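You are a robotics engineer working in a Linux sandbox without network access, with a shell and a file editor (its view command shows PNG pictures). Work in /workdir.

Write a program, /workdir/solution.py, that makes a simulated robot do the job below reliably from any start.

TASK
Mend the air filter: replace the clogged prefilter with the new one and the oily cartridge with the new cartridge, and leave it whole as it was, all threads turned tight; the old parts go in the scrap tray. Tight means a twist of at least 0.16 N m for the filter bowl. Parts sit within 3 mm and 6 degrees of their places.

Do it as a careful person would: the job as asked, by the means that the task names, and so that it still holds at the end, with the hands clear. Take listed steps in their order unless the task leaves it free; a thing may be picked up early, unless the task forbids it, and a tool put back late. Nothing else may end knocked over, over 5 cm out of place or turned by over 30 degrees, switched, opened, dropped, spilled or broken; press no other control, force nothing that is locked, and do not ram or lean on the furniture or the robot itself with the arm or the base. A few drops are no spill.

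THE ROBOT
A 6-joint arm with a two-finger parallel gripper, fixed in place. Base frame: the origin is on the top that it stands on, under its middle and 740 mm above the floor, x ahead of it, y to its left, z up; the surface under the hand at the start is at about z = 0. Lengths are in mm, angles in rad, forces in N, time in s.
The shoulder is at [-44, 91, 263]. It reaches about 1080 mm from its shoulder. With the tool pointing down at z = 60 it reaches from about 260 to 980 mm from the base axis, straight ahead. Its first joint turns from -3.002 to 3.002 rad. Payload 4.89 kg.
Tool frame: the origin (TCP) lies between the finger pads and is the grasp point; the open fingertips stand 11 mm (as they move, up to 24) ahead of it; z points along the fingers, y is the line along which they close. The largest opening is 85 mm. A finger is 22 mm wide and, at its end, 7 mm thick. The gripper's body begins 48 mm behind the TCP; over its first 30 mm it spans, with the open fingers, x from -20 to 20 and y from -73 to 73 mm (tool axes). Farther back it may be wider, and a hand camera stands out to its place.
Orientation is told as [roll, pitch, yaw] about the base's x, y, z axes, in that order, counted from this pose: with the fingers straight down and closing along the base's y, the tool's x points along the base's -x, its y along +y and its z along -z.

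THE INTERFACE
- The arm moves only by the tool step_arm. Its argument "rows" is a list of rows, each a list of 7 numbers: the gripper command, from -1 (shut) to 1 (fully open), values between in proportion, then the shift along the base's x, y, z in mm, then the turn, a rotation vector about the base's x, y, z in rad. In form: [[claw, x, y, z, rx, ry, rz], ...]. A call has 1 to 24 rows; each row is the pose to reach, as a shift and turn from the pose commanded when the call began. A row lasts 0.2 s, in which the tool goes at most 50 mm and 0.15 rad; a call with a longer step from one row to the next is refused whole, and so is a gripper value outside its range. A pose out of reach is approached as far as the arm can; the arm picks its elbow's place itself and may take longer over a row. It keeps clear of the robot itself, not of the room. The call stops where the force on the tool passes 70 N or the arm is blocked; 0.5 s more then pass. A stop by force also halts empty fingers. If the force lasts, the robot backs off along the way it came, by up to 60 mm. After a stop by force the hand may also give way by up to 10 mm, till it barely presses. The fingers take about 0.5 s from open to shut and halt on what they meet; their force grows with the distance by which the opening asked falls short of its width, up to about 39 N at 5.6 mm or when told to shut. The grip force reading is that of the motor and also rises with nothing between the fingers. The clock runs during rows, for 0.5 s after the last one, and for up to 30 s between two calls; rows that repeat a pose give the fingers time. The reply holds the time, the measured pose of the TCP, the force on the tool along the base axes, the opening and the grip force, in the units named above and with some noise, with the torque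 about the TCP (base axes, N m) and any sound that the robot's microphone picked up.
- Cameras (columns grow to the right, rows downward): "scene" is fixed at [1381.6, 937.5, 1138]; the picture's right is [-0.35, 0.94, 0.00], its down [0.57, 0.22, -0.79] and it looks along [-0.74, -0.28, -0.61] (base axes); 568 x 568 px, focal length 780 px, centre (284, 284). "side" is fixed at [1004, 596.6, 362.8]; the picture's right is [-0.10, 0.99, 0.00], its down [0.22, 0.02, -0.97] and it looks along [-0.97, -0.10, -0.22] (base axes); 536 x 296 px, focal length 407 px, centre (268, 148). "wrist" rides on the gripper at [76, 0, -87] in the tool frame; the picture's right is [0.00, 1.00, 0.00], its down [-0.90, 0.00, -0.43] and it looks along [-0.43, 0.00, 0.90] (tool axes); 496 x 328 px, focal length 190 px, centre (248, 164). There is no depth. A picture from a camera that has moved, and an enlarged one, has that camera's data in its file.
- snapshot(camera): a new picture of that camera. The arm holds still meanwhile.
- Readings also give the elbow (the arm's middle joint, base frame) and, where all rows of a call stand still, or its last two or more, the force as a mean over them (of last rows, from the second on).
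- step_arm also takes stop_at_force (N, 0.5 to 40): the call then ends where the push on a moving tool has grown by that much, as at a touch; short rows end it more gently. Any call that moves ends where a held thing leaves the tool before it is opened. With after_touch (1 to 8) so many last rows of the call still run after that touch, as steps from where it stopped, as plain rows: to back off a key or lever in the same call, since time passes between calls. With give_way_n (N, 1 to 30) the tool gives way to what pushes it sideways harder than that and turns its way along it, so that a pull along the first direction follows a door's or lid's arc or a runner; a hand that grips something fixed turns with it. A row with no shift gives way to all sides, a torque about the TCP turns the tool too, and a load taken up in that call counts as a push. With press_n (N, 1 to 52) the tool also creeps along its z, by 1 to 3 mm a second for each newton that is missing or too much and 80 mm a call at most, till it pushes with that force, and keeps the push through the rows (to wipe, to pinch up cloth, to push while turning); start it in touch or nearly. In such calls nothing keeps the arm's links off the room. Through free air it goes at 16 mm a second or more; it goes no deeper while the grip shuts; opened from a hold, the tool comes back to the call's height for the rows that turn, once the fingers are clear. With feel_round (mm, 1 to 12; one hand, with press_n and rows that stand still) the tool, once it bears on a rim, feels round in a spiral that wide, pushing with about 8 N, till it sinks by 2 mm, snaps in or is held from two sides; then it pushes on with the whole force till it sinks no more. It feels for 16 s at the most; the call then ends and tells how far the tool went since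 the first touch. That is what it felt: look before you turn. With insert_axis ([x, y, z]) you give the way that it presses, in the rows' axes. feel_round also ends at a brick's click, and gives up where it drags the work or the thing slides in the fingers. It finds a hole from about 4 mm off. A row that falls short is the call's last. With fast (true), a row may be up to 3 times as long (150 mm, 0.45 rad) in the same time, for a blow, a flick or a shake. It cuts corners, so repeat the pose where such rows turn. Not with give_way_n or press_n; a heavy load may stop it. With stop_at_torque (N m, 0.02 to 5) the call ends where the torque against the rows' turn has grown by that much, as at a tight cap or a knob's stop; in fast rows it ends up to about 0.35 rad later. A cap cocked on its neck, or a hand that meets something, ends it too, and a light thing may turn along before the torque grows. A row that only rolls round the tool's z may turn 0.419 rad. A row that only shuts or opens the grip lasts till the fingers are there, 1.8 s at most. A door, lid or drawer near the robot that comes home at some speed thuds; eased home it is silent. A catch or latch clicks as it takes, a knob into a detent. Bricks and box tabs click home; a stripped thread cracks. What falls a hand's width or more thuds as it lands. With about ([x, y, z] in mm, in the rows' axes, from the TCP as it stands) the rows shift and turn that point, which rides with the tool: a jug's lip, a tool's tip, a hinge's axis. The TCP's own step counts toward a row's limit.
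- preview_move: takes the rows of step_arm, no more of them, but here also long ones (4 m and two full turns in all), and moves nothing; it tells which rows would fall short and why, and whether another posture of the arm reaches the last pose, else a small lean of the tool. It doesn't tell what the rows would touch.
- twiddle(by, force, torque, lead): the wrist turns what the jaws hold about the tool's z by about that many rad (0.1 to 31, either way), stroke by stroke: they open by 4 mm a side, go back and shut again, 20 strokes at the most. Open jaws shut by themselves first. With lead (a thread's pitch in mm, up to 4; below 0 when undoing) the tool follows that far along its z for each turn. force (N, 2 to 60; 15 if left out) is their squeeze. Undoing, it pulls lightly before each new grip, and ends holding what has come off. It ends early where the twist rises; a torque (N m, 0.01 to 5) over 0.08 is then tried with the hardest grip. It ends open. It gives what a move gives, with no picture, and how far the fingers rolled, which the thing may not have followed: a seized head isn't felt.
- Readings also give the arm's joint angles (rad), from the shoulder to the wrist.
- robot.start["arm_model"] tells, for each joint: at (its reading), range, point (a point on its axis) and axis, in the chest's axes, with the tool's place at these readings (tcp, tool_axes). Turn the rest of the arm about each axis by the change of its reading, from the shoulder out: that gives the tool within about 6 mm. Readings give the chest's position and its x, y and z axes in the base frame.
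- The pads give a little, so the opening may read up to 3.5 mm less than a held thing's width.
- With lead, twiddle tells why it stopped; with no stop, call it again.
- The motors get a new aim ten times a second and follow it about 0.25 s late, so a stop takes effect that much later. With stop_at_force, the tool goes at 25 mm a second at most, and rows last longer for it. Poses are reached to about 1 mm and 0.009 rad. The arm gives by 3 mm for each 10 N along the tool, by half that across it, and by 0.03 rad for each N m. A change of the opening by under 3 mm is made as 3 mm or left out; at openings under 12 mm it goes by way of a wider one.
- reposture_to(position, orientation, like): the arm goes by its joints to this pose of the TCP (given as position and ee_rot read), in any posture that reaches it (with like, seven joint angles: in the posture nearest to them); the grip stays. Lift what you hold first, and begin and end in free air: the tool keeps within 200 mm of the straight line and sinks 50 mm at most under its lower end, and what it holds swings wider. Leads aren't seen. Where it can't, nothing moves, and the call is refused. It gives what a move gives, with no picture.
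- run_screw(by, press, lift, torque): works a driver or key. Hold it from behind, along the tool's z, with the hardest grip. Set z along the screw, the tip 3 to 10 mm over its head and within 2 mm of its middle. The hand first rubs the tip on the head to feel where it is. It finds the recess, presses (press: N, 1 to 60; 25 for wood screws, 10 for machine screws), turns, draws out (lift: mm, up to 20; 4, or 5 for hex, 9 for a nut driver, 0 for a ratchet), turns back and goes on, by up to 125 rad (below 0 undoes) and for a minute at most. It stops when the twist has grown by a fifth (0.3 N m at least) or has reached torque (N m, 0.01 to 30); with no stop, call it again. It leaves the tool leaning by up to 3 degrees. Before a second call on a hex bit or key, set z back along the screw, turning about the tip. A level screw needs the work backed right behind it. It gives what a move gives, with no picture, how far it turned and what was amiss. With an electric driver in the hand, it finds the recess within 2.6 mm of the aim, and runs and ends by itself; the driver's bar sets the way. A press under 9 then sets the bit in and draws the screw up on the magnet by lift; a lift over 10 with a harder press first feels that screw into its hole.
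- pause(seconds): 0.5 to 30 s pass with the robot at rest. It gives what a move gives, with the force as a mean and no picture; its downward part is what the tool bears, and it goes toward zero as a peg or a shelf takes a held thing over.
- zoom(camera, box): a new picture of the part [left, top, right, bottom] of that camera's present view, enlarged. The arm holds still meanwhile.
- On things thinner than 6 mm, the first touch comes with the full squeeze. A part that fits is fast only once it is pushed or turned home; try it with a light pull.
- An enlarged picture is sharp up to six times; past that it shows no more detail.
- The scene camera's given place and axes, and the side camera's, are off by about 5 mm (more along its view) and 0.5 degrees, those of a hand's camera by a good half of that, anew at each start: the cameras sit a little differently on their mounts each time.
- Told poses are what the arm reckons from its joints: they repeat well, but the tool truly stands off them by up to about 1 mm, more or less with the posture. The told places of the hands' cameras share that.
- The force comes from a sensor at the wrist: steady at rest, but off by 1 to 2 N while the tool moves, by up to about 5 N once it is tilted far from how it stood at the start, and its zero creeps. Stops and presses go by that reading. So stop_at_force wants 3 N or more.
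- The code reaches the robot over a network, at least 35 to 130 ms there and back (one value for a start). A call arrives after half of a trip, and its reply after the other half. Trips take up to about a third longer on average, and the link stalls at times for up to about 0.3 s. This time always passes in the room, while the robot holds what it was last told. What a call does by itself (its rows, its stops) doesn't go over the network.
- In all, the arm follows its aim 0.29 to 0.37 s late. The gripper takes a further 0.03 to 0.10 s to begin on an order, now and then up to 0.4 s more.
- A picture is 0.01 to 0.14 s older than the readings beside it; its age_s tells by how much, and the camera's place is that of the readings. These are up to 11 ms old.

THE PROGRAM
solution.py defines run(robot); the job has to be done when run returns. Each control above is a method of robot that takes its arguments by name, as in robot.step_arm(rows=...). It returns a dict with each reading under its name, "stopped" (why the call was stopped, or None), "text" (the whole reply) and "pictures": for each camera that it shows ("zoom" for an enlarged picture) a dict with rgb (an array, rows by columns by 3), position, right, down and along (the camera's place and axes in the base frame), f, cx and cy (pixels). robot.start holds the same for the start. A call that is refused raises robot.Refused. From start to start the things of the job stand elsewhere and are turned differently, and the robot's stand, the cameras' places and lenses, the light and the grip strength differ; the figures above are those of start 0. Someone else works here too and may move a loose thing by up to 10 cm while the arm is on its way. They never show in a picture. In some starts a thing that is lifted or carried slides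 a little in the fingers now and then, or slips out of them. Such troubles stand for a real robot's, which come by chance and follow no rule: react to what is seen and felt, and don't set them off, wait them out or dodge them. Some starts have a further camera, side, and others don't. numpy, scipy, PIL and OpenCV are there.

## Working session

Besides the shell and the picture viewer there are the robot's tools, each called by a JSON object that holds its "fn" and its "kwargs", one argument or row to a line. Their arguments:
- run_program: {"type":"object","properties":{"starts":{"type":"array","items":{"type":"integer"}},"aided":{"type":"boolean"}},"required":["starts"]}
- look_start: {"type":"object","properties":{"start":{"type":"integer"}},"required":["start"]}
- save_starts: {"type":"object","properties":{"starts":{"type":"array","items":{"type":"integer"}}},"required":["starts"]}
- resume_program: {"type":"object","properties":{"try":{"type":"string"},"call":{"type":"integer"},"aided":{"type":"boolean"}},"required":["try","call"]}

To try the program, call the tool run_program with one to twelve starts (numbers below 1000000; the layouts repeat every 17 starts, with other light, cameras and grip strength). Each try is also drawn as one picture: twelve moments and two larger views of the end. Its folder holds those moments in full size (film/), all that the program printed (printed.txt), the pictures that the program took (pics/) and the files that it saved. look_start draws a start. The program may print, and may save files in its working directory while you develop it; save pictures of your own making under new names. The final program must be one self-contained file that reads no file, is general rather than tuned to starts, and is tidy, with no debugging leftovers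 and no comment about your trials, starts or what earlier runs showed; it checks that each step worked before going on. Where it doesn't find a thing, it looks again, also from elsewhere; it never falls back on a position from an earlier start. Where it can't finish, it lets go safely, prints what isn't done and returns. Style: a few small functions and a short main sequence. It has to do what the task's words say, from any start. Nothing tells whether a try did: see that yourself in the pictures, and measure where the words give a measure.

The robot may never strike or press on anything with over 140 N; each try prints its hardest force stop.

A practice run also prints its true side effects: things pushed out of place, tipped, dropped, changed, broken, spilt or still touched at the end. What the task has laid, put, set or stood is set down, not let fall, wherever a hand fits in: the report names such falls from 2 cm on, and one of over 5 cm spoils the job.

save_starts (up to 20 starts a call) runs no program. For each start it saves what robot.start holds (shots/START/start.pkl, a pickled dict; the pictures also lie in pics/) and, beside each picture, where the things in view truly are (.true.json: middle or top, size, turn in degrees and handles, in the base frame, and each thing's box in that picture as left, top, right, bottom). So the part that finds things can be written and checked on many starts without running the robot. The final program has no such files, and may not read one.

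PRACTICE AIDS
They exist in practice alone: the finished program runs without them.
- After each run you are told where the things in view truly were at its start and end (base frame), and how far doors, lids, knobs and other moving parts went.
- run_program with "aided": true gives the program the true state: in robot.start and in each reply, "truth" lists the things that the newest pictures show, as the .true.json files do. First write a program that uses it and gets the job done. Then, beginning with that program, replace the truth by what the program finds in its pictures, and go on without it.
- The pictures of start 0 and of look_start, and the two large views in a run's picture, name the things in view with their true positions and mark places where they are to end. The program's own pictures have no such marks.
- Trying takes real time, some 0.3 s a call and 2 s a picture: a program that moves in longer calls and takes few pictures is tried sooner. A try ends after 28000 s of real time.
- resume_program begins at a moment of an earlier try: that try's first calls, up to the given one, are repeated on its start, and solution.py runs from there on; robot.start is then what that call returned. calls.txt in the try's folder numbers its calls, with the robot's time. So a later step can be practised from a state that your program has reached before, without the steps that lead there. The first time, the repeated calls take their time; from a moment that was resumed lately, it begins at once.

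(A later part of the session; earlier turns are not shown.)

```bash
cd /workdir; cat sol.py | sed -n 1,600p
```

```text
"""Mend the air filter.

At each of its two posts the bowl, the baffle and the old element are taken off, the old
element goes in the scrap tray, and the post is rebuilt with the new element.
Lengths are in mm, angles in rad, forces in N, twists in N m.
"""
import math
from contextlib import suppress
from dataclasses import dataclass, field
from itertools import islice, product

import cv2
import numpy as np
from scipy.ndimage import distance_transform_edt, map_coordinates
from scipy.optimize import least_squares
from scipy.spatial.transform import Rotation

UP = np.array([0.0, 0.0, 1.0])
FLAT = np.array([1.0, 1.0, 0.0])

BOARD_Z, TRAY_FLOOR_Z, TRAY_RIM_Z, BLOCK_Z = 6, 10, 34, 56
CLEAR_Z = 165           # what is carried at this height passes over the bowls
SURVEY_Z = 340
FINGERTIPS = 24         # how far they stand ahead of the grasp point
WRIST_LIMIT = 2.85
MOST_LEAN = 1.25        # of the hand, close above the board
POST_SPACING = 84
THREAD_PITCH = 2
TIGHT = 0.26
SEEN = 0.33             # least outline score of a thing that is really there
PLAIN = 0.45            # and the score that leaves no doubt
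CELL = 2                # size of a map cell
TRIES = 8
YAWS = np.linspace(0, 2 * math.pi, 32, endpoint=False)
TILTS = (0, -0.25, 0.25)

# Shapes are stacks of cylinders: (radius, bottom, top).
BOSS = [(21, 56, 65)]
POST = [(4.9, 65, 106.4), (3.75, 108, 108)]
DRAIN = [(6.4, 80.6, 86.8), (3.9, 87.9, 95)]
RING = [(26.4, 14.2, 14.2), (22.6, 14.2, 14.2)]
CUP = [(26.6, 0, 14.2), (23, 14.2, 60)]
BAFFLE = [(17.1, 0, 2), (10.35, 2, 13)]
SOCKET = [(5.2, 0, 0)]
ELEMENT = [(13, 0, 34), (6.3, 34, 34)]

# Colours are log ratios to the board's: (darkest, lightest, red/green, green/blue, tolerance).
BOARD_RGB = np.array([145.0, 128.0, 101.0])
ANY_TAN = (-0.5, 0.3, 0.0, 0.0, 0.15)       # before the board's own colour has been measured
TAN = (-0.5, 0.3, 0.0, 0.0, 0.11)
GREY = (-0.3, 0.25, -0.15, -0.2, 0.11)
BLUE = (-0.9, 0.2, -0.43, -0.53, 0.2)
TRAY_RED = (-1.3, 0.4, 0.72, -0.11, 0.33)
RED = (-0.9, 0.1, 0.84, -0.12, 0.22)
WHITE = (0.25, 1.0, -0.12, -0.14, 0.11)
BROWN = (-0.9, -0.1, 0.3, 0.19, 0.15)
BLACK = (-1.4, -0.5, -0.03, -0.16, 0.13)
SLATE = (-1.2, -0.35, -0.13, -0.2, 0.11)
BRASS = (-1.6, 0.8, 0.1, 0.58, 0.44)


class Setback(Exception):
    """A step did not work out and has to be tried again."""


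class OutOfReach(Setback):
    """The arm fell short of a pose."""


@dataclass
class Fallen:
    """How a part looks and is gripped when it has toppled."""
    shape: list
    rests: list                 # ways to lie, on its side first: slope of its axis and height of its patch
    seen: float                 # least outline score
    waist: float


@dataclass(eq=False)
class Part:
    name: str
    shape: list
    colour: tuple
    patch: tuple                # radius and height of the patch that shows the colour
    radius: float
    height: float
    seat: float                 # height of its foot when it is home on the post
    grip: float                 # height of the grasp point over its foot
    waist: float                # its width where it is gripped
    fallen: Fallen
    perch: float = 0.0          # how far over its seat it stays when it falls onto the post
    place: np.ndarray = None    # of its foot; None while that is not known
    axis: np.ndarray = field(default_factory=UP.copy)       # from its foot to its top
    on_post: bool = False
    perched: bool = False

    @property
    def stands(self):
        return self.axis[2] > 0.9

    @property
    def inverted(self):
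        return self.axis[2] < -0.9

    @property
    def width(self):
        return self.waist if self.stands else self.fallen.waist

    @property
    def length(self):
        return max(self.height, 2 * self.radius)

    @property
    def middle(self):
        return self.place + self.height / 2 * self.axis

    @property
    def level(self):
        """The height of its foot on the post."""
        return self.seat + self.perch * self.perched

    @property
    def righting(self):
        """How far it is to be tipped up in one go: till it stands, or from upside down onto its side."""
        goal = self.fallen.rests[0][0] if self.inverted else 1
        return math.acos(self.axis[2]) - math.acos(goal)

    def forget(self):
        self.place, self.axis, self.on_post, self.perched = None, UP, False, False


@dataclass(eq=False)
class Station:
    post: np.ndarray
    yaw: float                  # keeps the hand's camera on the side away from the other post
    bowl: Part
    baffle: Part
    old: Part
    new: Part

    def shape(self):
        """What shows of the post with the parts that are on it."""
        if self.bowl.on_post:
            return raised(self.bowl.shape, self.bowl.level)
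        fitted = [part for part in (self.old, self.new, self.baffle) if part.on_post]
        stack = BOSS if self.baffle.on_post else BOSS + POST
        return stack + [piece for part in fitted for piece in raised(part.shape, part.level)]


def make_station(post, other_post, old, new):
    def element(name, colour):
        return Part(name, ELEMENT, colour, (13, 20), 13, 34, seat=65, grip=33, waist=26,
                    fallen=Fallen(ELEMENT, [(0, 12.5)], 0.42, 26))

    bowl = Part("bowl", DRAIN + RING, BRASS, (6, 88), 27, 95, seat=56, grip=58, waist=46.5, perch=5,
                fallen=Fallen(DRAIN + CUP, [(-0.07, 22), (-0.19, 17)], 0.27, 46.5))
    baffle = Part("baffle", BAFFLE, SLATE, (15, 6), 17, 15, seat=99, grip=28, waist=20.7, perch=3,
                  fallen=Fallen(BAFFLE + SOCKET, [(-0.51, 12.6), (-1, 9)], 0.36, 34))
    station = Station(post, bearing(other_post - post), bowl, baffle, element(*old), element(*new))
    station.bowl.on_post = station.baffle.on_post = station.old.on_post = True
    return station


# ---------------------------------------------------------------- geometry

def wrap(angle):
    return (angle + math.pi) % (2 * math.pi) - math.pi


def bearing(vector):
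    return math.atan2(vector[1], vector[0])


def heading(angle):
    return np.array([math.cos(angle), math.sin(angle), 0.0])


def apart(a, b):
    """Distance in plan."""
    return np.linalg.norm((a - b)[..., :2], axis=-1)


def grid(centre, half, step):
    """A level square of points round the centre."""
    line = np.arange(-half, half + step / 2, step)
    x, y = np.meshgrid(line, line)
    return centre + np.stack([x, y, 0 * x], axis=-1)


def ring_mean(image, inner, outer):
    """The mean of the image over a ring round each cell; radii in cells."""
    distance = apart(grid(0 * UP, math.ceil(outer), 1), 0 * UP)
    ring = ((distance >= inner) & (distance <= outer)).astype(np.float32)
    return cv2.filter2D(image.astype(np.float32), -1, ring / ring.sum(), borderType=cv2.BORDER_CONSTANT)


def patch_at(mask, weight):
    """The connected patch of the mask that gathers the most weight."""
    count, labels = cv2.connectedComponents(mask.astype(np.uint8))
    sums = np.bincount(labels.ravel(), (weight * mask).ravel(), count)
    return mask & (labels == sums.argmax())


def depth_in(mask):
    """How far each cell lies inside the mask; below 0 outside it."""
    return CELL * (distance_transform_edt(mask) - distance_transform_edt(~mask))


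def rectangle(points):
    """Centre, long axis and sides of the smallest rectangle round the points."""
    centre, sides, degrees = cv2.minAreaRect(points[:, :2].astype(np.float32))
    angle = math.radians(degrees + 90 * (sides[0] < sides[1]))
    return np.array([*centre, 0.0]), heading(angle), sorted(sides, reverse=True)


def attitude(pose):
    return Rotation.from_euler("xyz", pose[3:])


def turn_between(start, end):
    """The rotation vector from one pose to another; it may be longer than half a turn."""
    *axis, cosine = (attitude(end) * attitude(start).inv()).as_quat()
    sine = np.linalg.norm(axis)
    return np.array(axis) * 2 * math.atan2(sine, cosine) / max(sine, 1e-9)


def hand_pose(point, offset, yaw, lean=0.0, roll=0.0):
    """The pose that puts an offset, given in the hand's frame, at the point."""
    pose = np.r_[point, roll, lean, yaw]
    pose[:3] -= attitude(pose).apply(offset)
    return pose


def at_height(pose, z):
    return np.r_[pose[:2], z, pose[3:]]


def raised(shape, by):
    return [(radius, bottom + by, top + by) for radius, bottom, top in shape]


# ---------------------------------------------------------------- pictures

class View:
    """A picture with its camera; mount corrects the camera's told place and axes."""

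    def __init__(self, picture, mount, board_rgb):
        self.rgb = picture["rgb"].astype(np.float32)
        self.focal = picture["f"]
        self.middle = np.array([picture["cx"], picture["cy"]]) - 0.5
        self.told_eye = np.array(picture["position"], float)
        self.told_axes = np.array([picture[key] for key in ("right", "down", "along")], float)
        self.board_rgb = board_rgb
        self.slopes = {}
        self.set_mount(mount)

    def set_mount(self, mount):
        self.eye = self.told_eye + mount[:3] @ self.told_axes
        self.axes = Rotation.from_rotvec(mount[3:]).as_matrix() @ self.told_axes

    def project(self, points):
        local = (points - self.eye) @ self.axes.T
        return self.middle + self.focal * local[..., :2] / np.maximum(local[..., 2:], 1.0)

    def point_at(self, pixel, z):
        ray = (pixel - self.middle) / self.focal @ self.axes[:2] + self.axes[2]
        return self.eye + ray * (z - self.eye[2]) / ray[2]

    def sample(self, image, points):
        at = self.project(points).astype(np.float32)
        return cv2.remap(image, at[..., 0], at[..., 1], cv2.INTER_LINEAR)

    def shows(self, colour, points, leeway=0.0):
        """Which points of a 2-D array have this colour; leeway allows for shade and shine."""
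        darkest, lightest, red, yellow, tolerance = colour
        tone = np.log((self.sample(self.rgb, points) + 8) / (self.board_rgb + 8))
        light = tone.mean(axis=-1)
        off = np.hypot(tone[..., 0] - tone[..., 1] - red, tone[..., 1] - tone[..., 2] - yellow)
        return (darkest - leeway < light) & (light < lightest + leeway) & (off < tolerance * (1 + leeway))

    def edges(self, points, normals, blur):
        """How clearly (0 to 1) an edge with the given normal runs through each point."""
        if blur not in self.slopes:
            soft = cv2.GaussianBlur(self.rgb, (0, 0), blur)
            self.slopes[blur] = [cv2.Sobel(soft, -1, i, 1 - i) * blur * 0.31 for i in (1, 0)]
        gx, gy = (self.sample(slope, points) for slope in self.slopes[blur])
        across = np.linalg.norm(gx * normals[:, :1] + gy * normals[:, 1:], axis=-1)
        along = np.linalg.norm(gx * normals[:, 1:] - gy * normals[:, :1], axis=-1)
        step = np.maximum(across - 0.7 * along, 0)
        return step / (step + 30)


def contours(shape, eye):
    """Points and tangents of the rims and flanks of an upright shape at the origin."""
    points, tangents = [], []
    distance = math.hypot(*eye[:2])
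    for radius, bottom, top in shape:
        round_it = np.linspace(0, 2 * math.pi, int(24 + 2.5 * radius), endpoint=False)
        for z in {bottom, top}:
            points += [radius * heading(a) + z * UP for a in round_it]
            tangents += [heading(a + math.pi / 2) for a in round_it]
        if distance > radius and top > bottom:
            count = int((top - bottom) * distance / math.hypot(distance, eye[2] - top) / 1.5) + 1
            for side in (-1, 1):
                flank = radius * heading(bearing(eye) + side * math.acos(radius / distance))
                points += [flank + z * UP for z in np.linspace(bottom, top, count + 2)[1:-1]]
                tangents += [UP] * count
    return np.array(points), np.array(tangents)


def hidden(shape, points, eye):
    """Which points the shape itself hides from the eye."""
    rays = eye - points
    nearest = -(points * rays * FLAT).sum(axis=1) / (rays * rays * FLAT).sum(axis=1)
    covered = np.zeros(len(points), bool)
    for radius, bottom, top in shape:
        if top > bottom:
            ends = (np.array([[bottom + 0.05], [top - 0.05]]) - points[:, 2]) / rays[:, 2]
            enter, leave = np.sort(np.clip(ends, 0, 1), axis=0)
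            closest = points + np.clip(nearest, enter, leave)[:, None] * rays
            covered |= (leave > enter) & (apart(closest, 0 * UP) < radius - 0.05)
    return covered


def outline(shape, view, foot, axis):
    """The visible outline of a shape: points in space and their normals in the picture."""
    side = np.cross(axis, UP) if abs(axis[2]) < 0.9 else np.cross([0, 1, 0], axis)
    side = side / np.linalg.norm(side)
    frame = np.array([side, np.cross(axis, side), axis])
    eye = frame @ (view.eye - foot)
    points, tangents = contours(shape, eye)
    visible = ~hidden(shape, points, eye)
    points, tangents = points[visible] @ frame + foot, tangents[visible] @ frame
    runs = view.project(points + 0.1 * tangents) - view.project(points)
    runs /= np.linalg.norm(runs, axis=1, keepdims=True) + 1e-9
    return points, runs[:, ::-1] * [1, -1]


def fit(shape, view, foot, reach, axis=UP):
    """Slide the shape at its height until its outline lies on edges; give its foot and score."""
    scale = view.focal / np.linalg.norm(view.eye - foot - axis * shape[0][2])
    for half, step in ((reach, 0.7), (1.2, 0.2), (0.25, 0.05)):
        shifts = grid(0 * UP, half, step).reshape(-1, 1, 3)
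        points, normals = outline(shape, view, foot, axis)
        blur = round(max(1.2, 0.7 * step * scale), 1)
        scores = view.edges(points + shifts, normals, blur).mean(axis=1)
        foot = foot + shifts[scores.argmax(), 0]
    return foot, scores.max()


def fit_fallen(part, view, patch, axis, reach, spread):
    """Fit a lying part, turned by up to spread about its patch; give its foot, score and axis."""
    for turns in (np.arange(-spread, spread + 0.01, 0.2), np.linspace(-0.12, 0.12, 7)):
        fits = [(*fit(part.fallen.shape, view, patch - part.patch[1] * turned, reach, turned), turned)
                for turned in Rotation.from_rotvec(np.outer(turns, UP)).apply(axis)]
        foot, score, axis = max(fits, key=lambda found: found[1])
        patch, reach = foot + part.patch[1] * axis, 3
    return foot, score, axis


def redness(view, post):
    """How red the element on a post looks through its bowl."""
    turns = bearing(view.eye - post) + np.linspace(-0.8, 0.8, 9)
    flank = np.array([[post + 13 * heading(turn) + z * UP for turn in turns] for z in range(67, 84)])
    rgb = view.sample(view.rgb, flank) + 8
    return np.percentile(rgb[..., 0] / rgb[..., 1], 85)


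def spot_head(view):
    """The middle of a blue block with board all round it, or None."""
    step = 5
    points = grid(0 * UP, 1000, step)
    blue = ring_mean(view.shows(BLUE, points + 40 * UP), 0, 70 / step)
    tan = ring_mean(view.shows(ANY_TAN, points + BOARD_Z * UP), 90 / step, 140 / step)
    score = blue * tan
    return points[score > 0.8 * score.max()].mean(axis=0) if score.max() > 0.06 else None


def fit_mount(views, posts):
    """Find the camera's mount and the posts' places that agree best with the bowls' drains."""
    def unpack(values):
        return values[:6], np.c_[values[6:].reshape(2, 2), np.zeros(2)]

    def misfit(values):
        mount, places = unpack(values)
        for view in views:
            view.set_mount(mount)
        errors = [(view.point_at(pixel, height) - places[i])[:2] for view, i, pixel in sightings]
        return np.concatenate(errors + [0.05 * mount[:3], 30 * mount[3:]])

    height = BLOCK_Z + 88
    values = np.r_[np.zeros(6), posts[:, :2].ravel()]
    scales = [1] * 3 + [0.01] * 3 + [1] * 4
    for reach in (11, 3):
        sightings = [(view, i, view.project(fit(DRAIN, view, post + BLOCK_Z * UP, reach)[0] + 88 * UP))
                     for view in views for i, post in enumerate(unpack(values)[1])]
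        values = least_squares(misfit, values, loss="soft_l1", f_scale=0.3, x_scale=scales).x
        error = np.abs(misfit(values)[:-6]).mean()
    return (*unpack(values), error)


# ---------------------------------------------------------------- the arm

class Arm:
    """Moves the hand. A pose is x, y, z, roll, lean, yaw; aim is the one last commanded.

    In the hand's frame z runs back from the fingers, they close along y, and the camera is at -x.
    """

    def __init__(self, robot):
        self.robot, self.state = robot, robot.start
        self.aim = np.r_[self.state["position"], self.state["ee_rot"]]
        self.claw = 1.0
        self.held = None
        self.grasp = None       # the held part's foot in the hand's frame
        self.lean = 0.0         # the lean at which the held part is set down
        self.heard = ""
        self.pivot = np.add(self.state["chest position"], self.state["arm_model"]["point"][0])
        off_line = bearing(self.position - self.pivot) - self.state["joint angles"][0]
        self.sidestep = apart(self.position, self.pivot) * math.sin(off_line)

    @property
    def position(self):
        return np.array(self.state["position"], float)

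    @property
    def pose(self):
        return np.r_[self.position, self.aim[3:] + wrap(self.state["ee_rot"] - self.aim[3:])]

    @property
    def wrist(self):
        return self.state["joint angles"][-1]

    @property
    def lift(self):
        """The upward force on the hand."""
        return self.state["force"][2]

    def to_hand(self, point):
        return attitude(self.pose).inv().apply(point - self.position)

    def rows(self, poses):
        return [np.r_[self.claw, pose[:3] - self.aim[:3], turn_between(self.aim, pose)].tolist() for pose in poses]

    def step(self, poses, **options):
        """One call through these poses; tells whether it ran to its end."""
        self.state = self.robot.step_arm(rows=self.rows(poses), **options)
        stopped = self.state["stopped"]
        short = any(key.startswith("out of reach") for key in self.state)
        self.heard += self.state.get("heard") or ""
        self.aim = self.pose if short or (stopped and "stop_at_force" not in options) else poses[-1].copy()
        if stopped or "press_n" in options:
            self.aim[2] = self.position[2]
        if self.held and self.state["grip_width"] < self.held.width - 6:
            part, self.held = self.held, None
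            part.forget()
            raise Setback(f"the {part.name} slipped out of the fingers")
        if short:
            raise OutOfReach("the arm cannot reach that far")
        return not stopped

    def move(self, way, speed=40, settle=1, **options):
        """Change the pose by so much, at most speed a row; tells whether the hand got there."""
        way = np.array(way, float)
        count = math.ceil(max(np.linalg.norm(way[:3]) / speed, np.linalg.norm(way[3:]) / 0.14, 1))
        poses = self.aim + np.outer(np.r_[1:count + 1, [count] * settle] / count, way)
        return all(self.step(poses[first:first + 20], **options) for first in range(0, len(poses), 20))

    def swing_to(self, pose):
        """About how far the first joint turns on the way to that pose."""
        start, end = (bearing(point - self.pivot) - math.asin(np.clip(self.sidestep / apart(point, self.pivot), -1, 1))
                      for point in (self.aim[:3], pose[:3]))
        return wrap(end - start)

    def wrist_for(self, pose):
        """About what the last joint's angle would be in that pose."""
        return wrap(self.wrist + self.swing_to(pose) - pose[5] + self.aim[5])

    def way_to(self, pose):
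        """The change of pose that leads there, turning the way that the wrist allows."""
        wrist = np.clip(self.wrist_for(pose), -WRIST_LIMIT - 0.1, WRIST_LIMIT + 0.1)
        return np.r_[(pose - self.aim)[:5], self.wrist + self.swing_to(pose) - wrist]

    def can_reach(self, pose):
        """Whether the hand can travel over that pose and go down to it."""
        way = self.way_to(pose)
        over = np.r_[way[:2], self.clear_height(pose) - self.aim[2], way[3:]]
        ways = [over * share for share in (0.25, 0.5, 0.75, 1)] + [way]
        return "every row is in reach" in self.robot.preview_move(rows=self.rows(self.aim + ways))

    def go(self, pose, speed=40):
        """Move through free air."""
        if not self.move(self.way_to(pose), speed, settle=3):
            raise Setback(f"the arm was stopped ({self.state['stopped']})")
        error = self.pose - self.aim
        self.aim += error * (0.3 if np.linalg.norm(error[:3]) < 1.3 else 1.0)

    def clear_height(self, pose):
        """How high the hand travels to that pose: over everything on the board."""
        if max(abs(pose[4]), abs(self.aim[4])) > 0.3:
            return SURVEY_Z
        return CLEAR_Z + (self.held.grip if self.held else FINGERTIPS)

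    def rise(self, z=0):
        """Go straight up to a safe height, or to z if that is higher, as far as the arm reaches."""
        z = max(z, self.clear_height(self.aim))
        if self.aim[2] < z - 2:
            with suppress(OutOfReach):
                self.go(at_height(self.aim, z), speed=20)

    def travel(self, pose):
        """Go over a pose at a safe height, or to it if it is higher."""
        self.rise()
        over = at_height(pose, max(pose[2], self.clear_height(pose)))
        try:
            self.go(over)
        except OutOfReach:
            self.go(np.r_[over[:3], self.aim[3:]])
            self.go(over)

    def touch(self, lowest, speed=2.5, force=4):
        """Lower the hand to that height; tells whether it met something on the way."""
        return not self.move([0, 0, lowest - self.aim[2], 0, 0, 0], speed, stop_at_force=force)

    def press(self, force, rows, **options):
        self.step([self.aim] * rows, press_n=force, **options)

    def open(self, width):
        self.held, self.claw = None, width / 42.5 - 1
        self.step([self.aim])

    def close_on(self, part):
        self.claw = -1.0
        self.step([self.aim])
        if abs(self.state["grip_width"] - part.width) > 4:
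            self.open(part.width + 16)
            raise Setback(f"the fingers missed the {part.name}")
        self.held, self.grasp, self.lean = part, -part.grip * UP, 0.0

    def screw(self, angle):
        """Turn what is held along its thread; a positive angle undoes it."""
        if not self.move([0, 0, THREAD_PITCH * angle / (2 * math.pi), 0, 0, angle]):
            raise Setback("the bowl is jammed")

    def rewind(self, wrist):
        """Turn the hand on the spot until its last joint has this angle."""
        if not self.move([0, 0, 0, 0, 0, self.wrist - wrist]):
            raise Setback("the hand cannot turn")


# ---------------------------------------------------------------- what is where

class Bench:
    """Looks at the work and keeps what is known about it."""

    def __init__(self, robot):
        self.robot, self.arm = robot, Arm(robot)
        self.mount, self.board_rgb = np.zeros(6), BOARD_RGB
        self.lens = self.view(robot.start["pictures"]["wrist"])
        self.lens_pose = self.arm.pose
        self.stations = []
        self.centre = self.along = None     # of the filter head
        self.cells = self.free = self.ground = self.board = self.tray = None

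    def view(self, picture):
        return View(picture, self.mount, self.board_rgb)

    def snapshot(self, camera="wrist"):
        return self.view(self.robot.snapshot(camera=camera)["pictures"][camera])

    def close_up(self, point, half):
        """An enlarged picture from the hand that shows half mm round the point."""
        point = self.lens_pose[:3] + attitude(self.lens_pose).apply(self.arm.to_hand(point))
        size = np.array(self.lens.rgb.shape[1::-1])
        depth = (point - self.lens.eye) @ self.lens.axes[2]
        box = size * np.clip(half * self.lens.focal / depth / size[1], 1 / 12, 1 / 2)
        middle = np.clip(self.lens.project(point), box, size - box)
        corners = np.r_[middle - box, middle + box].astype(int).tolist()
        return self.view(self.robot.zoom(camera="wrist", box=corners)["pictures"]["zoom"])

    def sight(self, shape, foot, reach):
        """Look for an upright shape near that place; gives its foot, its score and the picture."""
        radii, bottoms, tops = np.array(shape).T
        low, high = bottoms.min(), tops.max()
        view = self.close_up(foot + (low + high) / 2 * UP, radii.max() + 0.3 * (high - low) + reach + 6)
        return (*fit(shape, view, foot, reach), view)

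    def guesses_at_head(self):
        """Places where the head seems to be, from the fixed cameras first and then from the hand."""
        cameras = [name for name in ("scene", "side", "wrist") if name in self.robot.start["pictures"]]
        start = self.arm.pose
        for swing in (0, 0.4, -0.4, 0.8, -0.8):
            if swing:
                self.look_down_on(Rotation.from_rotvec(swing * UP).apply(start[:3]), start[5] + swing)
            for camera in cameras:
                guess = spot_head(self.snapshot(camera))
                if guess is not None:
                    yield guess

    def look_down_on(self, point, yaw):
```

```bash
cd /workdir; cat sol.py | sed -n 600,1200p
```

```text
    def look_down_on(self, point, yaw):
        """A picture with the hand's camera high above the point, if the arm gets there."""
        pose = hand_pose(point * FLAT + SURVEY_Z * UP, [-76, 0, 0], yaw)
        self.arm.rise()
        if self.arm.can_reach(pose):
            self.arm.travel(pose)
        return self.snapshot()

    def measure_block(self, guess):
        """Set the head's middle and long axis from its blue block; tells whether it is there."""
        view = self.look_down_on(guess, self.arm.aim[5])
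        points = grid(guess * FLAT + BLOCK_Z * UP, 150, CELL)
        blue = view.shows(BLUE, points)
        blue &= ring_mean(blue, 0, 2) > 0.5
        blue &= patch_at(ring_mean(blue, 0, 26 / CELL) > 0.01, blue / (50 + apart(points, guess)))
        if blue.sum() * CELL ** 2 < 1500:
            return False
        self.centre, self.along, (length, width) = rectangle(points[blue])
        return 100 < length < 185 and 40 < width < 100

    def find_head(self):
        """Find the head, calibrate the hand's camera on it and tell its two posts apart."""
        for guess in self.guesses_at_head():
            if not (self.measure_block(guess) and self.measure_block(self.centre)):
                continue
            yaw = bearing(self.along * np.sign(self.along @ self.centre))
            views = []
            for z, turn in ((260, -1.57), (190, -1.57), (190, 0), (260, 0), (260, 1.57), (190, 1.57)):
                self.arm.travel(hand_pose(self.centre, -z * UP, yaw + turn))
                views.append(self.close_up(self.centre + 115 * UP, 70))
            posts = self.centre + np.outer([-0.5, 0.5], POST_SPACING * self.along)
            mount, posts, error = fit_mount(views, posts)
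            if error < 0.5 and abs(apart(*posts) - POST_SPACING) < 2:
                break
        else:
            raise Setback("the filter head was not found")
        self.mount, self.centre = mount, posts.mean(axis=0)
        around = grid(self.centre + BOARD_Z * UP, 130, 10)
        high = self.look_down_on(self.centre, self.arm.aim[5])
        self.board_rgb = np.median(high.sample(high.rgb, around)[high.shows(ANY_TAN, around)], axis=0)
        first, second = sorted(posts, key=lambda post: -sum(redness(view, post) for view in views))
        self.stations = [make_station(first, second, ("clogged prefilter", BROWN), ("new prefilter", WHITE)),
                         make_station(second, first, ("oily cartridge", BLACK), ("new cartridge", RED))]

    def overviews(self):
        """Pictures of the whole board from ever more places."""
        across = [bearing(self.along) + turn for turn in (1.57, -1.57)]
        for shift in (0, -170, 170):
            for yaw in sorted(across, key=lambda a: abs(wrap(a - self.arm.aim[5]))):
                yield self.look_down_on(self.centre + shift * self.along, yaw)

    def survey(self):
        """Map the board, the free room on it and round it, and the scrap tray."""
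        self.cells = grid(self.centre, 500, CELL)
        near_head = apart(self.cells, self.centre) < 130
        bare, table, tray = np.zeros((3, *near_head.shape), bool)
        for count, view in enumerate(self.overviews()):
            bare |= ring_mean(view.shows(TAN, self.cells + BOARD_Z * UP), 0, 2) > 0.5
            table |= ring_mean(view.shows(GREY, self.cells), 0, 4) > 0.5
            tray = max(tray, patch_at(view.shows(TRAY_RED, self.cells + TRAY_RIM_Z * UP), 1.0), key=np.sum)
            if count and tray.sum() * CELL ** 2 > 7000:
                break
        else:
            raise Setback("the scrap tray was not found")
        self.free = patch_at(bare, near_head)
        self.board, self.tray = rectangle(self.cells[self.free]), rectangle(self.cells[tray])
        self.ground = depth_in(patch_at(table | (self.outside(self.board, self.cells) < 10), near_head))

    @staticmethod
    def outside(box, points):
        """How far the points lie outside a rectangle; below 0 inside it."""
        centre, along, (length, width) = box
        offset = (points - centre) * FLAT
        return np.maximum(np.abs(offset @ along) - length / 2, np.abs(offset @ np.cross(UP, along)) - width / 2)

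    def floor_at(self, point):
        if self.outside(self.tray, point) < 0:
            return TRAY_FLOOR_Z
        return BOARD_Z if self.outside(self.board, point) < 10 else 0

    def open_ground(self, points):
        """How far the points lie from whatever stands round the board; below 0 within it."""
        cell = (points - self.cells[0, 0]).T[1::-1] / CELL
        return map_coordinates(self.ground, cell, order=0, mode="nearest").T

    def parts(self):
        return [part for s in self.stations for part in (s.bowl, s.baffle, s.old, s.new)]

    def room(self, points, but):
        """The level distance from each point to the nearest thing that stands as high."""
        z = points[..., 2]
        gaps = [np.where(z < top + 8, gap, np.inf) for gap, top in (
            (self.outside((self.centre, self.along, (170, 100)), points), 14),
            (self.outside((self.centre, self.along, (206, 56)), points), BLOCK_Z),
            (np.abs(self.outside(self.tray, points)) - 4, TRAY_RIM_Z))]
        pillars = [(s.post, 27, s.bowl.seat + s.bowl.height if s.bowl.on_post else 114) for s in self.stations]
        pillars += [(p.place + share * p.height * p.axis, p.radius, p.place[2] + p.height) for p in self.parts()
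                    if p is not but and p.place is not None and not p.on_post for share in (0.2, 0.8)]
        gaps += [np.where(z < top + 8, apart(points, place) - radius, np.inf) for place, radius, top in pillars]
        gaps.append(self.open_ground(points) + 0.5 * z)
        return np.min(gaps, axis=0)

    def best_pose(self, part, poses, least_room):
        """Of these poses, one in reach with room for fingers, knuckles, camera and wrist."""
        half = part.width / 2 + 10
        hand = [(x, side * y, z, radius) for side in (-1, 1) for x, y, z, radius in (
            (-11, half + 10, -FINGERTIPS, 0), (11, half + 10, -FINGERTIPS, 0), (0, half + 8, 15, 12),
            (0, half + 20, 32, 12), (0, half + 24, 56, 16), (0, half + 24, 84, 16), (-50, 20, 65, 0), (-95, 20, 65, 0))]
        body = [(0, 0, 68 + 32 * i, radius) for i, radius in enumerate((38, 46, 46, 46, 46, 64, 64))]
        balls = np.array(hand + body)

        def room(pose):
            middles, radii = pose[:3] + attitude(pose).apply(balls[:, :3]), balls[:, 3]
            return (self.room(middles - np.outer(0.7 * radii, UP), part) - radii).min()

        def merit(pose):
            return min(room(pose), 25) - abs(self.arm.wrist_for(pose)) - 60 * np.abs(pose[3:5]).sum()

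        roomy = [pose for pose in poses if room(pose) > least_room]
        return next(filter(self.arm.can_reach, sorted(roomy, key=merit, reverse=True)), None)

    def free_spots(self, part, near):
        """Places on the board with room all round; roomy ones nearby and not hard by the base first."""
        cells = self.cells + BOARD_Z * UP
        room = np.minimum(depth_in(self.free) + 10, self.room(cells, part))
        usable = room > part.radius + 18
        merit = np.minimum(room, 100) - 0.06 * apart(cells, near) + 0.5 * np.minimum(apart(cells, self.arm.pivot), 400)
        cells, merit = cells[usable], merit[usable]
        while len(cells):
            spot = cells[merit.argmax()]
            others = apart(cells, spot) > 25
            cells, merit = cells[others], merit[others]
            yield spot

    def candidates(self, view, part, least):
        """Pixels where a patch of the part's colour has bare ground round it, the best first."""
        radius, height = part.patch
        points = self.cells + (BOARD_Z + height) * UP
        coloured = view.shows(part.colour, points)
        ground = ~coloured & np.any([view.shows(colour, points) for colour in (TAN, GREY, TRAY_RED)], axis=0)
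        score = (ring_mean(coloured, 0, radius / CELL) * ring_mean(ground, (radius + 8) / CELL, (radius + 20) / CELL)
                 * np.exp(-np.maximum(self.outside(self.board, points), 0) / 150))
        score[self.outside((self.centre, self.along, (170, 60)), points) < 0] = 0
        score[view.project(points)[..., 1] > view.middle[1] + 0.07 * view.focal] = 0     # the fingers
        if part.colour is RED:
            score[self.outside(self.tray, points) < 8] = 0
        for _ in range(6):
            if score.max() > least:
                point = points.reshape(-1, 3)[score.argmax()]
                score[apart(points, point) < 25] = 0
                yield view.project(point)

    def accept(self, part, view, foot, score, axis):
        """Take a fit for the part's place if it is clear, of the right colour and where a part can be."""
        radius, height = part.patch
        head, patch = (self.centre, self.along, (200, 56)), foot + height * axis
        stands = axis[2] > 0.9
        least = SEEN if stands else part.fallen.seen
        clear = score > (least if self.outside(self.board, foot) < 120 else PLAIN)
        beside = self.outside(head, foot) > part.radius - 10 and self.outside(head, patch) > 5
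        grounded = stands or self.open_ground(np.array([foot, patch])).max() > 8
        coloured = view.shows(part.colour, grid(patch, 0.7 * radius, 1), leeway=0.4).mean() > 0.42
        part.place, part.axis = (foot, axis) if clear and beside and grounded and coloured else (None, UP)
        return part.place is not None

    def confirm(self, part, reach):
        """Measure a loose part's place anew from where the hand is."""
        if part.stands:
            foot, score, view = self.sight(part.shape, part.place, reach)
            found = foot, score, UP
        else:
            view = self.close_up(part.middle, 0.6 * part.length + reach)
            found = fit_fallen(part, view, part.place + part.patch[1] * part.axis, part.axis, reach, 0.2)
        if not self.accept(part, view, *found):
            raise Setback(f"the {part.name} is not where it was")

    def examine(self, part, overview, pixel):
        """Look closely at a patch of the overview; tells whether it is the part, standing or fallen."""
        def patch_over_floor(height):
            return overview.point_at(pixel, self.floor_at(overview.point_at(pixel, BOARD_Z + height)) + height)

        foot, score, view = self.sight(part.shape, patch_over_floor(part.patch[1]) - part.patch[1] * UP, 14)
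        found = foot, score, UP
        if score < PLAIN:
            wider = self.close_up(patch_over_floor(part.fallen.rests[0][1]), part.length + 10)
            for slope, height in part.fallen.rests:
                axis = math.sqrt(1 - slope ** 2) * heading(0) + slope * UP
                lying = fit_fallen(part, wider, patch_over_floor(height), axis, 7, math.pi)
                if lying[1] > max(found[1], part.fallen.seen):
                    view, found = wider, lying
        return self.accept(part, view, *found)

    def fell_on_post(self, station, part):
        """Look whether a lost part sits on its post, and note it if so."""
        self.arm.travel(hand_pose(station.post, 0 * UP, station.yaw))
        self.arm.open(part.width + 20)
        without = self.sight(station.shape(), station.post, 8)[1]
        part.on_post = part.perched = True
        with_it = self.sight(station.shape(), station.post, 8)[1]
        part.on_post = part.perched = with_it > max(without + 0.04, SEEN)
        return part.on_post

    def locate(self, station, part):
        """Find a part whose place is not known: on its post if that is open, or else round the head."""
        if part.place is not None or part.on_post or part is self.arm.held:
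            return
        if not station.bowl.on_post and self.fell_on_post(station, part):
            return
        for least, views in ((0.3, islice(self.overviews(), 2)), (0.1, self.overviews())):
            for view in views:
                if any(self.examine(part, view, pixel) for pixel in self.candidates(view, part, least)):
                    return
        raise Setback(f"the {part.name} was not found")

    def sight_post(self, station):
        """Go over a post and measure its place by what is on it."""
        for _ in range(2):
            self.arm.travel(hand_pose(station.post, 0 * UP, station.yaw))
            post, score, _ = self.sight(station.shape(), station.post, 8)
            if score > SEEN:
                station.post = post
                return
            self.follow_head()
        raise Setback("the post does not look as it should")

    def follow_head(self):
        """Find the posts afresh after the head has shifted."""
        if self.measure_block(self.centre):
            for station in self.stations:
                inward = self.along * np.sign(self.along @ heading(station.yaw))
                station.post, station.yaw = self.centre - POST_SPACING / 2 * inward, bearing(inward)

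    def sight_held(self):
        """The upright held part's foot in the hand's frame, and its score."""
        arm = self.arm
        foot, score, view = self.sight(arm.held.shape, arm.position + attitude(arm.pose).apply(arm.grasp), 4)
        as_at_start = self.lens.told_eye + view.told_axes @ (foot - view.told_eye) @ self.lens.told_axes
        return attitude(self.lens_pose).inv().apply(as_at_start - self.lens_pose[:3]), score


# ---------------------------------------------------------------- taking and setting down

def pull_test(arm, slack):
    """Lift a little; tells whether what is held comes along. If not, the hand goes back."""
    start = arm.aim[2]
    for _ in range(3):
        arm.move([0, 0, 1.5, 0, 0, 0])
        if slack - arm.lift > 4:
            arm.move([0, 0, start - arm.aim[2], 0, 0, 0])
            return False
    return True


def unscrew(arm, bowl):
    for stroke in range(TRIES):
        if stroke:
            arm.open(bowl.width + 12)
            arm.rewind(WRIST_LIMIT)
        slack = arm.lift
        arm.close_on(bowl)
        if stroke:
            arm.screw(arm.wrist + WRIST_LIMIT)
        if pull_test(arm, slack):
            return
    raise Setback("the bowl does not come off")


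def pull_off(arm, part):
    """Draw a part up until it gives way; a brisk start keeps a baffle from clicking back in."""
    slack = arm.lift
    arm.close_on(part)
    start = arm.position[2]
    for rise in [4] + 7 * [2]:
        arm.move([0, 0, rise, 0, 0, 0])
        if arm.position[2] > start + 5:
            break
    if slack - arm.lift > 4:
        arm.move([0, 0, start - arm.aim[2], 0, 0, 0], speed=2)
        raise Setback(f"the {part.name} does not come off")


def take_from_post(bench, station, part):
    arm = bench.arm
    arm.rise()
    arm.open(part.width + 20)
    bench.sight_post(station)
    arm.go(hand_pose(station.post, -(part.level + part.height + FINGERTIPS + 4) * UP, station.yaw))
    if arm.touch(part.level + part.grip, speed=5, force=8):
        raise Setback(f"the fingers met something beside the {part.name}")
    (unscrew if part is station.bowl else pull_off)(arm, part)
    part.on_post = part.perched = False


def grip_pose(bench, part, roll, lean, yaw):
    """The pose in which a loose part is gripped; one that lies on its side sets the yaw itself."""
    if part.stands:
        return hand_pose(part.place + 8 * UP, (8 - part.grip) * UP, yaw, lean)
    z = bench.floor_at(part.middle) + FINGERTIPS + 2 + 16 * max(abs(roll), abs(lean))
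    yaw = yaw if part.inverted else bearing(-part.axis)
    return hand_pose(part.middle, (part.middle[2] - z) * UP, yaw, lean, roll)


def take_from_bench(bench, part):
    """Grip a loose part, with a small tilt if the hand needs one to get at it."""
    arm = bench.arm
    arm.rise()
    arm.open(part.width + 20)
    poses = [grip_pose(bench, part, *angles) for angles in product(TILTS, TILTS, YAWS)]
    pose = bench.best_pose(part, np.unique(poses, axis=0), least_room=-20)
    if pose is None:
        part.forget()
        raise Setback(f"the hand cannot get at the {part.name}")
    arm.travel(pose)
    for reach in (12, 3):
        bench.confirm(part, reach)
        pose = grip_pose(bench, part, *pose[3:])
        arm.go(at_height(pose, pose[2] + part.height + FINGERTIPS + 12 - part.grip))
    foot, part.place = part.place, None
    if arm.touch(pose[2], speed=5, force=8) and (part.stands or arm.position[2] > pose[2] + 0.4 * part.width):
        raise Setback(f"the fingers met something beside the {part.name}")
    arm.close_on(part)
    arm.grasp, arm.lean = arm.to_hand(foot), min(pose[4] + part.righting, MOST_LEAN)


def pick_up(bench, station, part):
    """Get the part into the hand, wherever it is."""
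    bench.locate(station, part)
    if part.on_post:
        take_from_post(bench, station, part)
    elif part is not bench.arm.held:
        take_from_bench(bench, part)


def set_down(bench, spot, pose):
    """Put the held part down at the spot, by touch, and draw the hand clear."""
    arm, part = bench.arm, bench.arm.held
    arm.travel(pose)
    if arm.touch(pose[2] + 22, speed=5, force=8):
        raise Setback(f"something is in the way of the {part.name}")
    if not arm.touch(pose[2] - 14):
        raise Setback(f"there is no floor under the {part.name}")
    arm.open(part.width + 16)
    part.place, part.axis = None if part.inverted else spot, UP
    arm.rise()


def pose_over(bench, spot, floor_colour, least_room):
    """Carry the held part over a spot; gives the pose that puts it there, if the spot is bare.

    A hand that has to lean far leans away from the base, so that the arm's wrist stays high.
    """
    arm, part = bench.arm, bench.arm.held
    yaws = [yaw for yaw in YAWS if arm.lean < 0.3 or abs(wrap(yaw - bearing(spot))) < 0.9]
    pose = bench.best_pose(part, [hand_pose(spot, arm.grasp, yaw, arm.lean) for yaw in yaws], least_room)
    if pose is None or arm.lean > 0.3:
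        return pose
    arm.travel(pose)
    bare = bench.snapshot().shows(floor_colour, grid(spot, part.radius, CELL)).mean() > 0.9
    return pose if bare else None


def park(bench, near):
    """Put the held part on a bare piece of the board; a spot where that fails is not used again."""
    for least_room in (5, -8):
        for spot in bench.free_spots(bench.arm.held, near):
            try:
                pose = pose_over(bench, spot, TAN, least_room)
                if pose is not None:
                    set_down(bench, spot, pose)
                    return
            except Setback:
                bench.free &= apart(bench.cells, spot) > 20
                raise
    raise Setback(f"there is no room for the {bench.arm.held.name}")


# ---------------------------------------------------------------- the steps of the job

def fetch(bench, station, part):
    """Take a fresh grip on the part, standing it up first if it lies or the hand had to lean."""
    for _ in range(TRIES):
        if bench.arm.held:
            park(bench, station.post)
        pick_up(bench, station, part)
        if not bench.arm.lean:
            return
    raise Setback(f"the {part.name} cannot be gripped squarely")


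def put_aside(bench, station, part):
    fetch(bench, station, part)
    park(bench, station.post)


def scrap(bench, station, part):
    bench.locate(station, part)
    if part.place is not None and bench.outside(bench.tray, part.place) < 0:
        return
    fetch(bench, station, part)
    centre, along, _ = bench.tray
    for shift in (-22, 22, 0):
        spot = centre + shift * along + TRAY_FLOOR_Z * UP
        if all(apart(spot, p.place) > 35 for p in bench.parts() if p.place is not None and p is not part):
            pose = pose_over(bench, spot, TRAY_RED, least_room=-8)
            if pose is not None:
                set_down(bench, spot, pose)
                return
    bench.survey()
    raise Setback("found no room in the scrap tray")


def lower_onto_post(arm, part, proud):
    """Lower a part until it bears, at most so far over its seat; feel for the post if it catches."""
    home = part.seat + part.grip
    met = arm.touch(home - 7, speed=1.5)
    if met and arm.position[2] > home + proud:
        arm.press(10, rows=2, feel_round=3)
    if not met or arm.position[2] > home + proud:
        raise Setback(f"the {part.name} missed the post")


def snap_on(arm, baffle):
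    slack, arm.heard = arm.lift, ""
    lower_onto_post(arm, baffle, proud=4.5)
    for force in (30, 42):
        arm.press(force, rows=10)
        arm.press(2, rows=5)
        if "snap" in arm.heard or not pull_test(arm, slack):
            return
    raise Setback("the baffle does not snap on")


def screw_on(arm, bowl):
    slack = arm.state["torque"][2]
    lower_onto_post(arm, bowl, proud=8)
    bowl.on_post = True
    turned = twist = 0
    while twist < TIGHT and turned < 25:
        angle = 0.25 if twist < 0.1 else 0.03
        if arm.wrist + angle > WRIST_LIMIT:
            arm.open(bowl.width + 12)
            arm.rewind(-WRIST_LIMIT)
            slack = arm.state["torque"][2]
            arm.close_on(bowl)
        arm.screw(-angle)
        turned += angle
        twist = max(twist, arm.state["torque"][2] - slack)
    if twist < TIGHT or turned < 10:
        raise Setback("the bowl does not screw down")


def mount(bench, station, part):
    """Fetch a part, line it up with the post and fit it."""
    arm = bench.arm
    fetch(bench, station, part)
    gripped, clarity = bench.sight_held()
    bench.sight_post(station)
    carried, score = bench.sight_held()
    limit = 1.8 if part is station.bowl else 3
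    if apart(carried, gripped) > limit or apart(gripped, 0 * UP) > 3 or score < max(0.5 * clarity, 0.2):
        raise Setback(f"the {part.name} sits askew in the fingers")
    arm.grasp = (gripped + carried) / 2
    arm.go(hand_pose(station.post + 118 * UP, arm.grasp, arm.aim[5]))
    if part is station.bowl:
        screw_on(arm, part)
    elif part is station.baffle:
        snap_on(arm, part)
    else:
        lower_onto_post(arm, part, proud=2.5)
    arm.open(part.width + 14)
    part.on_post = True
    arm.rise()


def look_round(bench):
    bench.survey()
    for station in bench.stations:
        station.new.place = None
        bench.locate(station, station.new)


def attempt(step, bench, *arguments):
    """Run a step, and again after each setback, up to TRIES times."""
    for tries_left in reversed(range(TRIES)):
        try:
            step(bench, *arguments)
            return
        except Setback as setback:
            held = bench.arm.held
            if held and held.on_post:
                bench.arm.open(held.width + 12)
            if not tries_left:
                raise
            print(f"Trying again: {setback}.")


def let_go(bench):
    """Set down whatever is held, on the board if there is room, and take the hand out of the way."""
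    arm = bench.arm
    try:
        if arm.held:
            with suppress(Setback):
                park(bench, bench.centre)
        if arm.held:
            arm.touch(FINGERTIPS, speed=5)
            arm.open(arm.held.width + 16)
        arm.rise()
    except (Setback, bench.robot.Refused) as problem:
        print(f"The hand could not be cleared: {problem}.")


def run(robot):
    bench = Bench(robot)
    to_do = ["replace the prefilter", "replace the cartridge"]
    try:
        attempt(Bench.find_head, bench)
        for station in bench.stations:
            attempt(look_round, bench)
            attempt(put_aside, bench, station, station.bowl)
            attempt(put_aside, bench, station, station.baffle)
            attempt(scrap, bench, station, station.old)
            for part in (station.new, station.baffle, station.bowl):
                attempt(mount, bench, station, part)
            to_do.pop(0)
        bench.arm.rise(SURVEY_Z)
    except (Setback, robot.Refused) as problem:
        let_go(bench)
        print(f"Stopped, because {problem}. Not done: {', '.join(to_do)}.")
```

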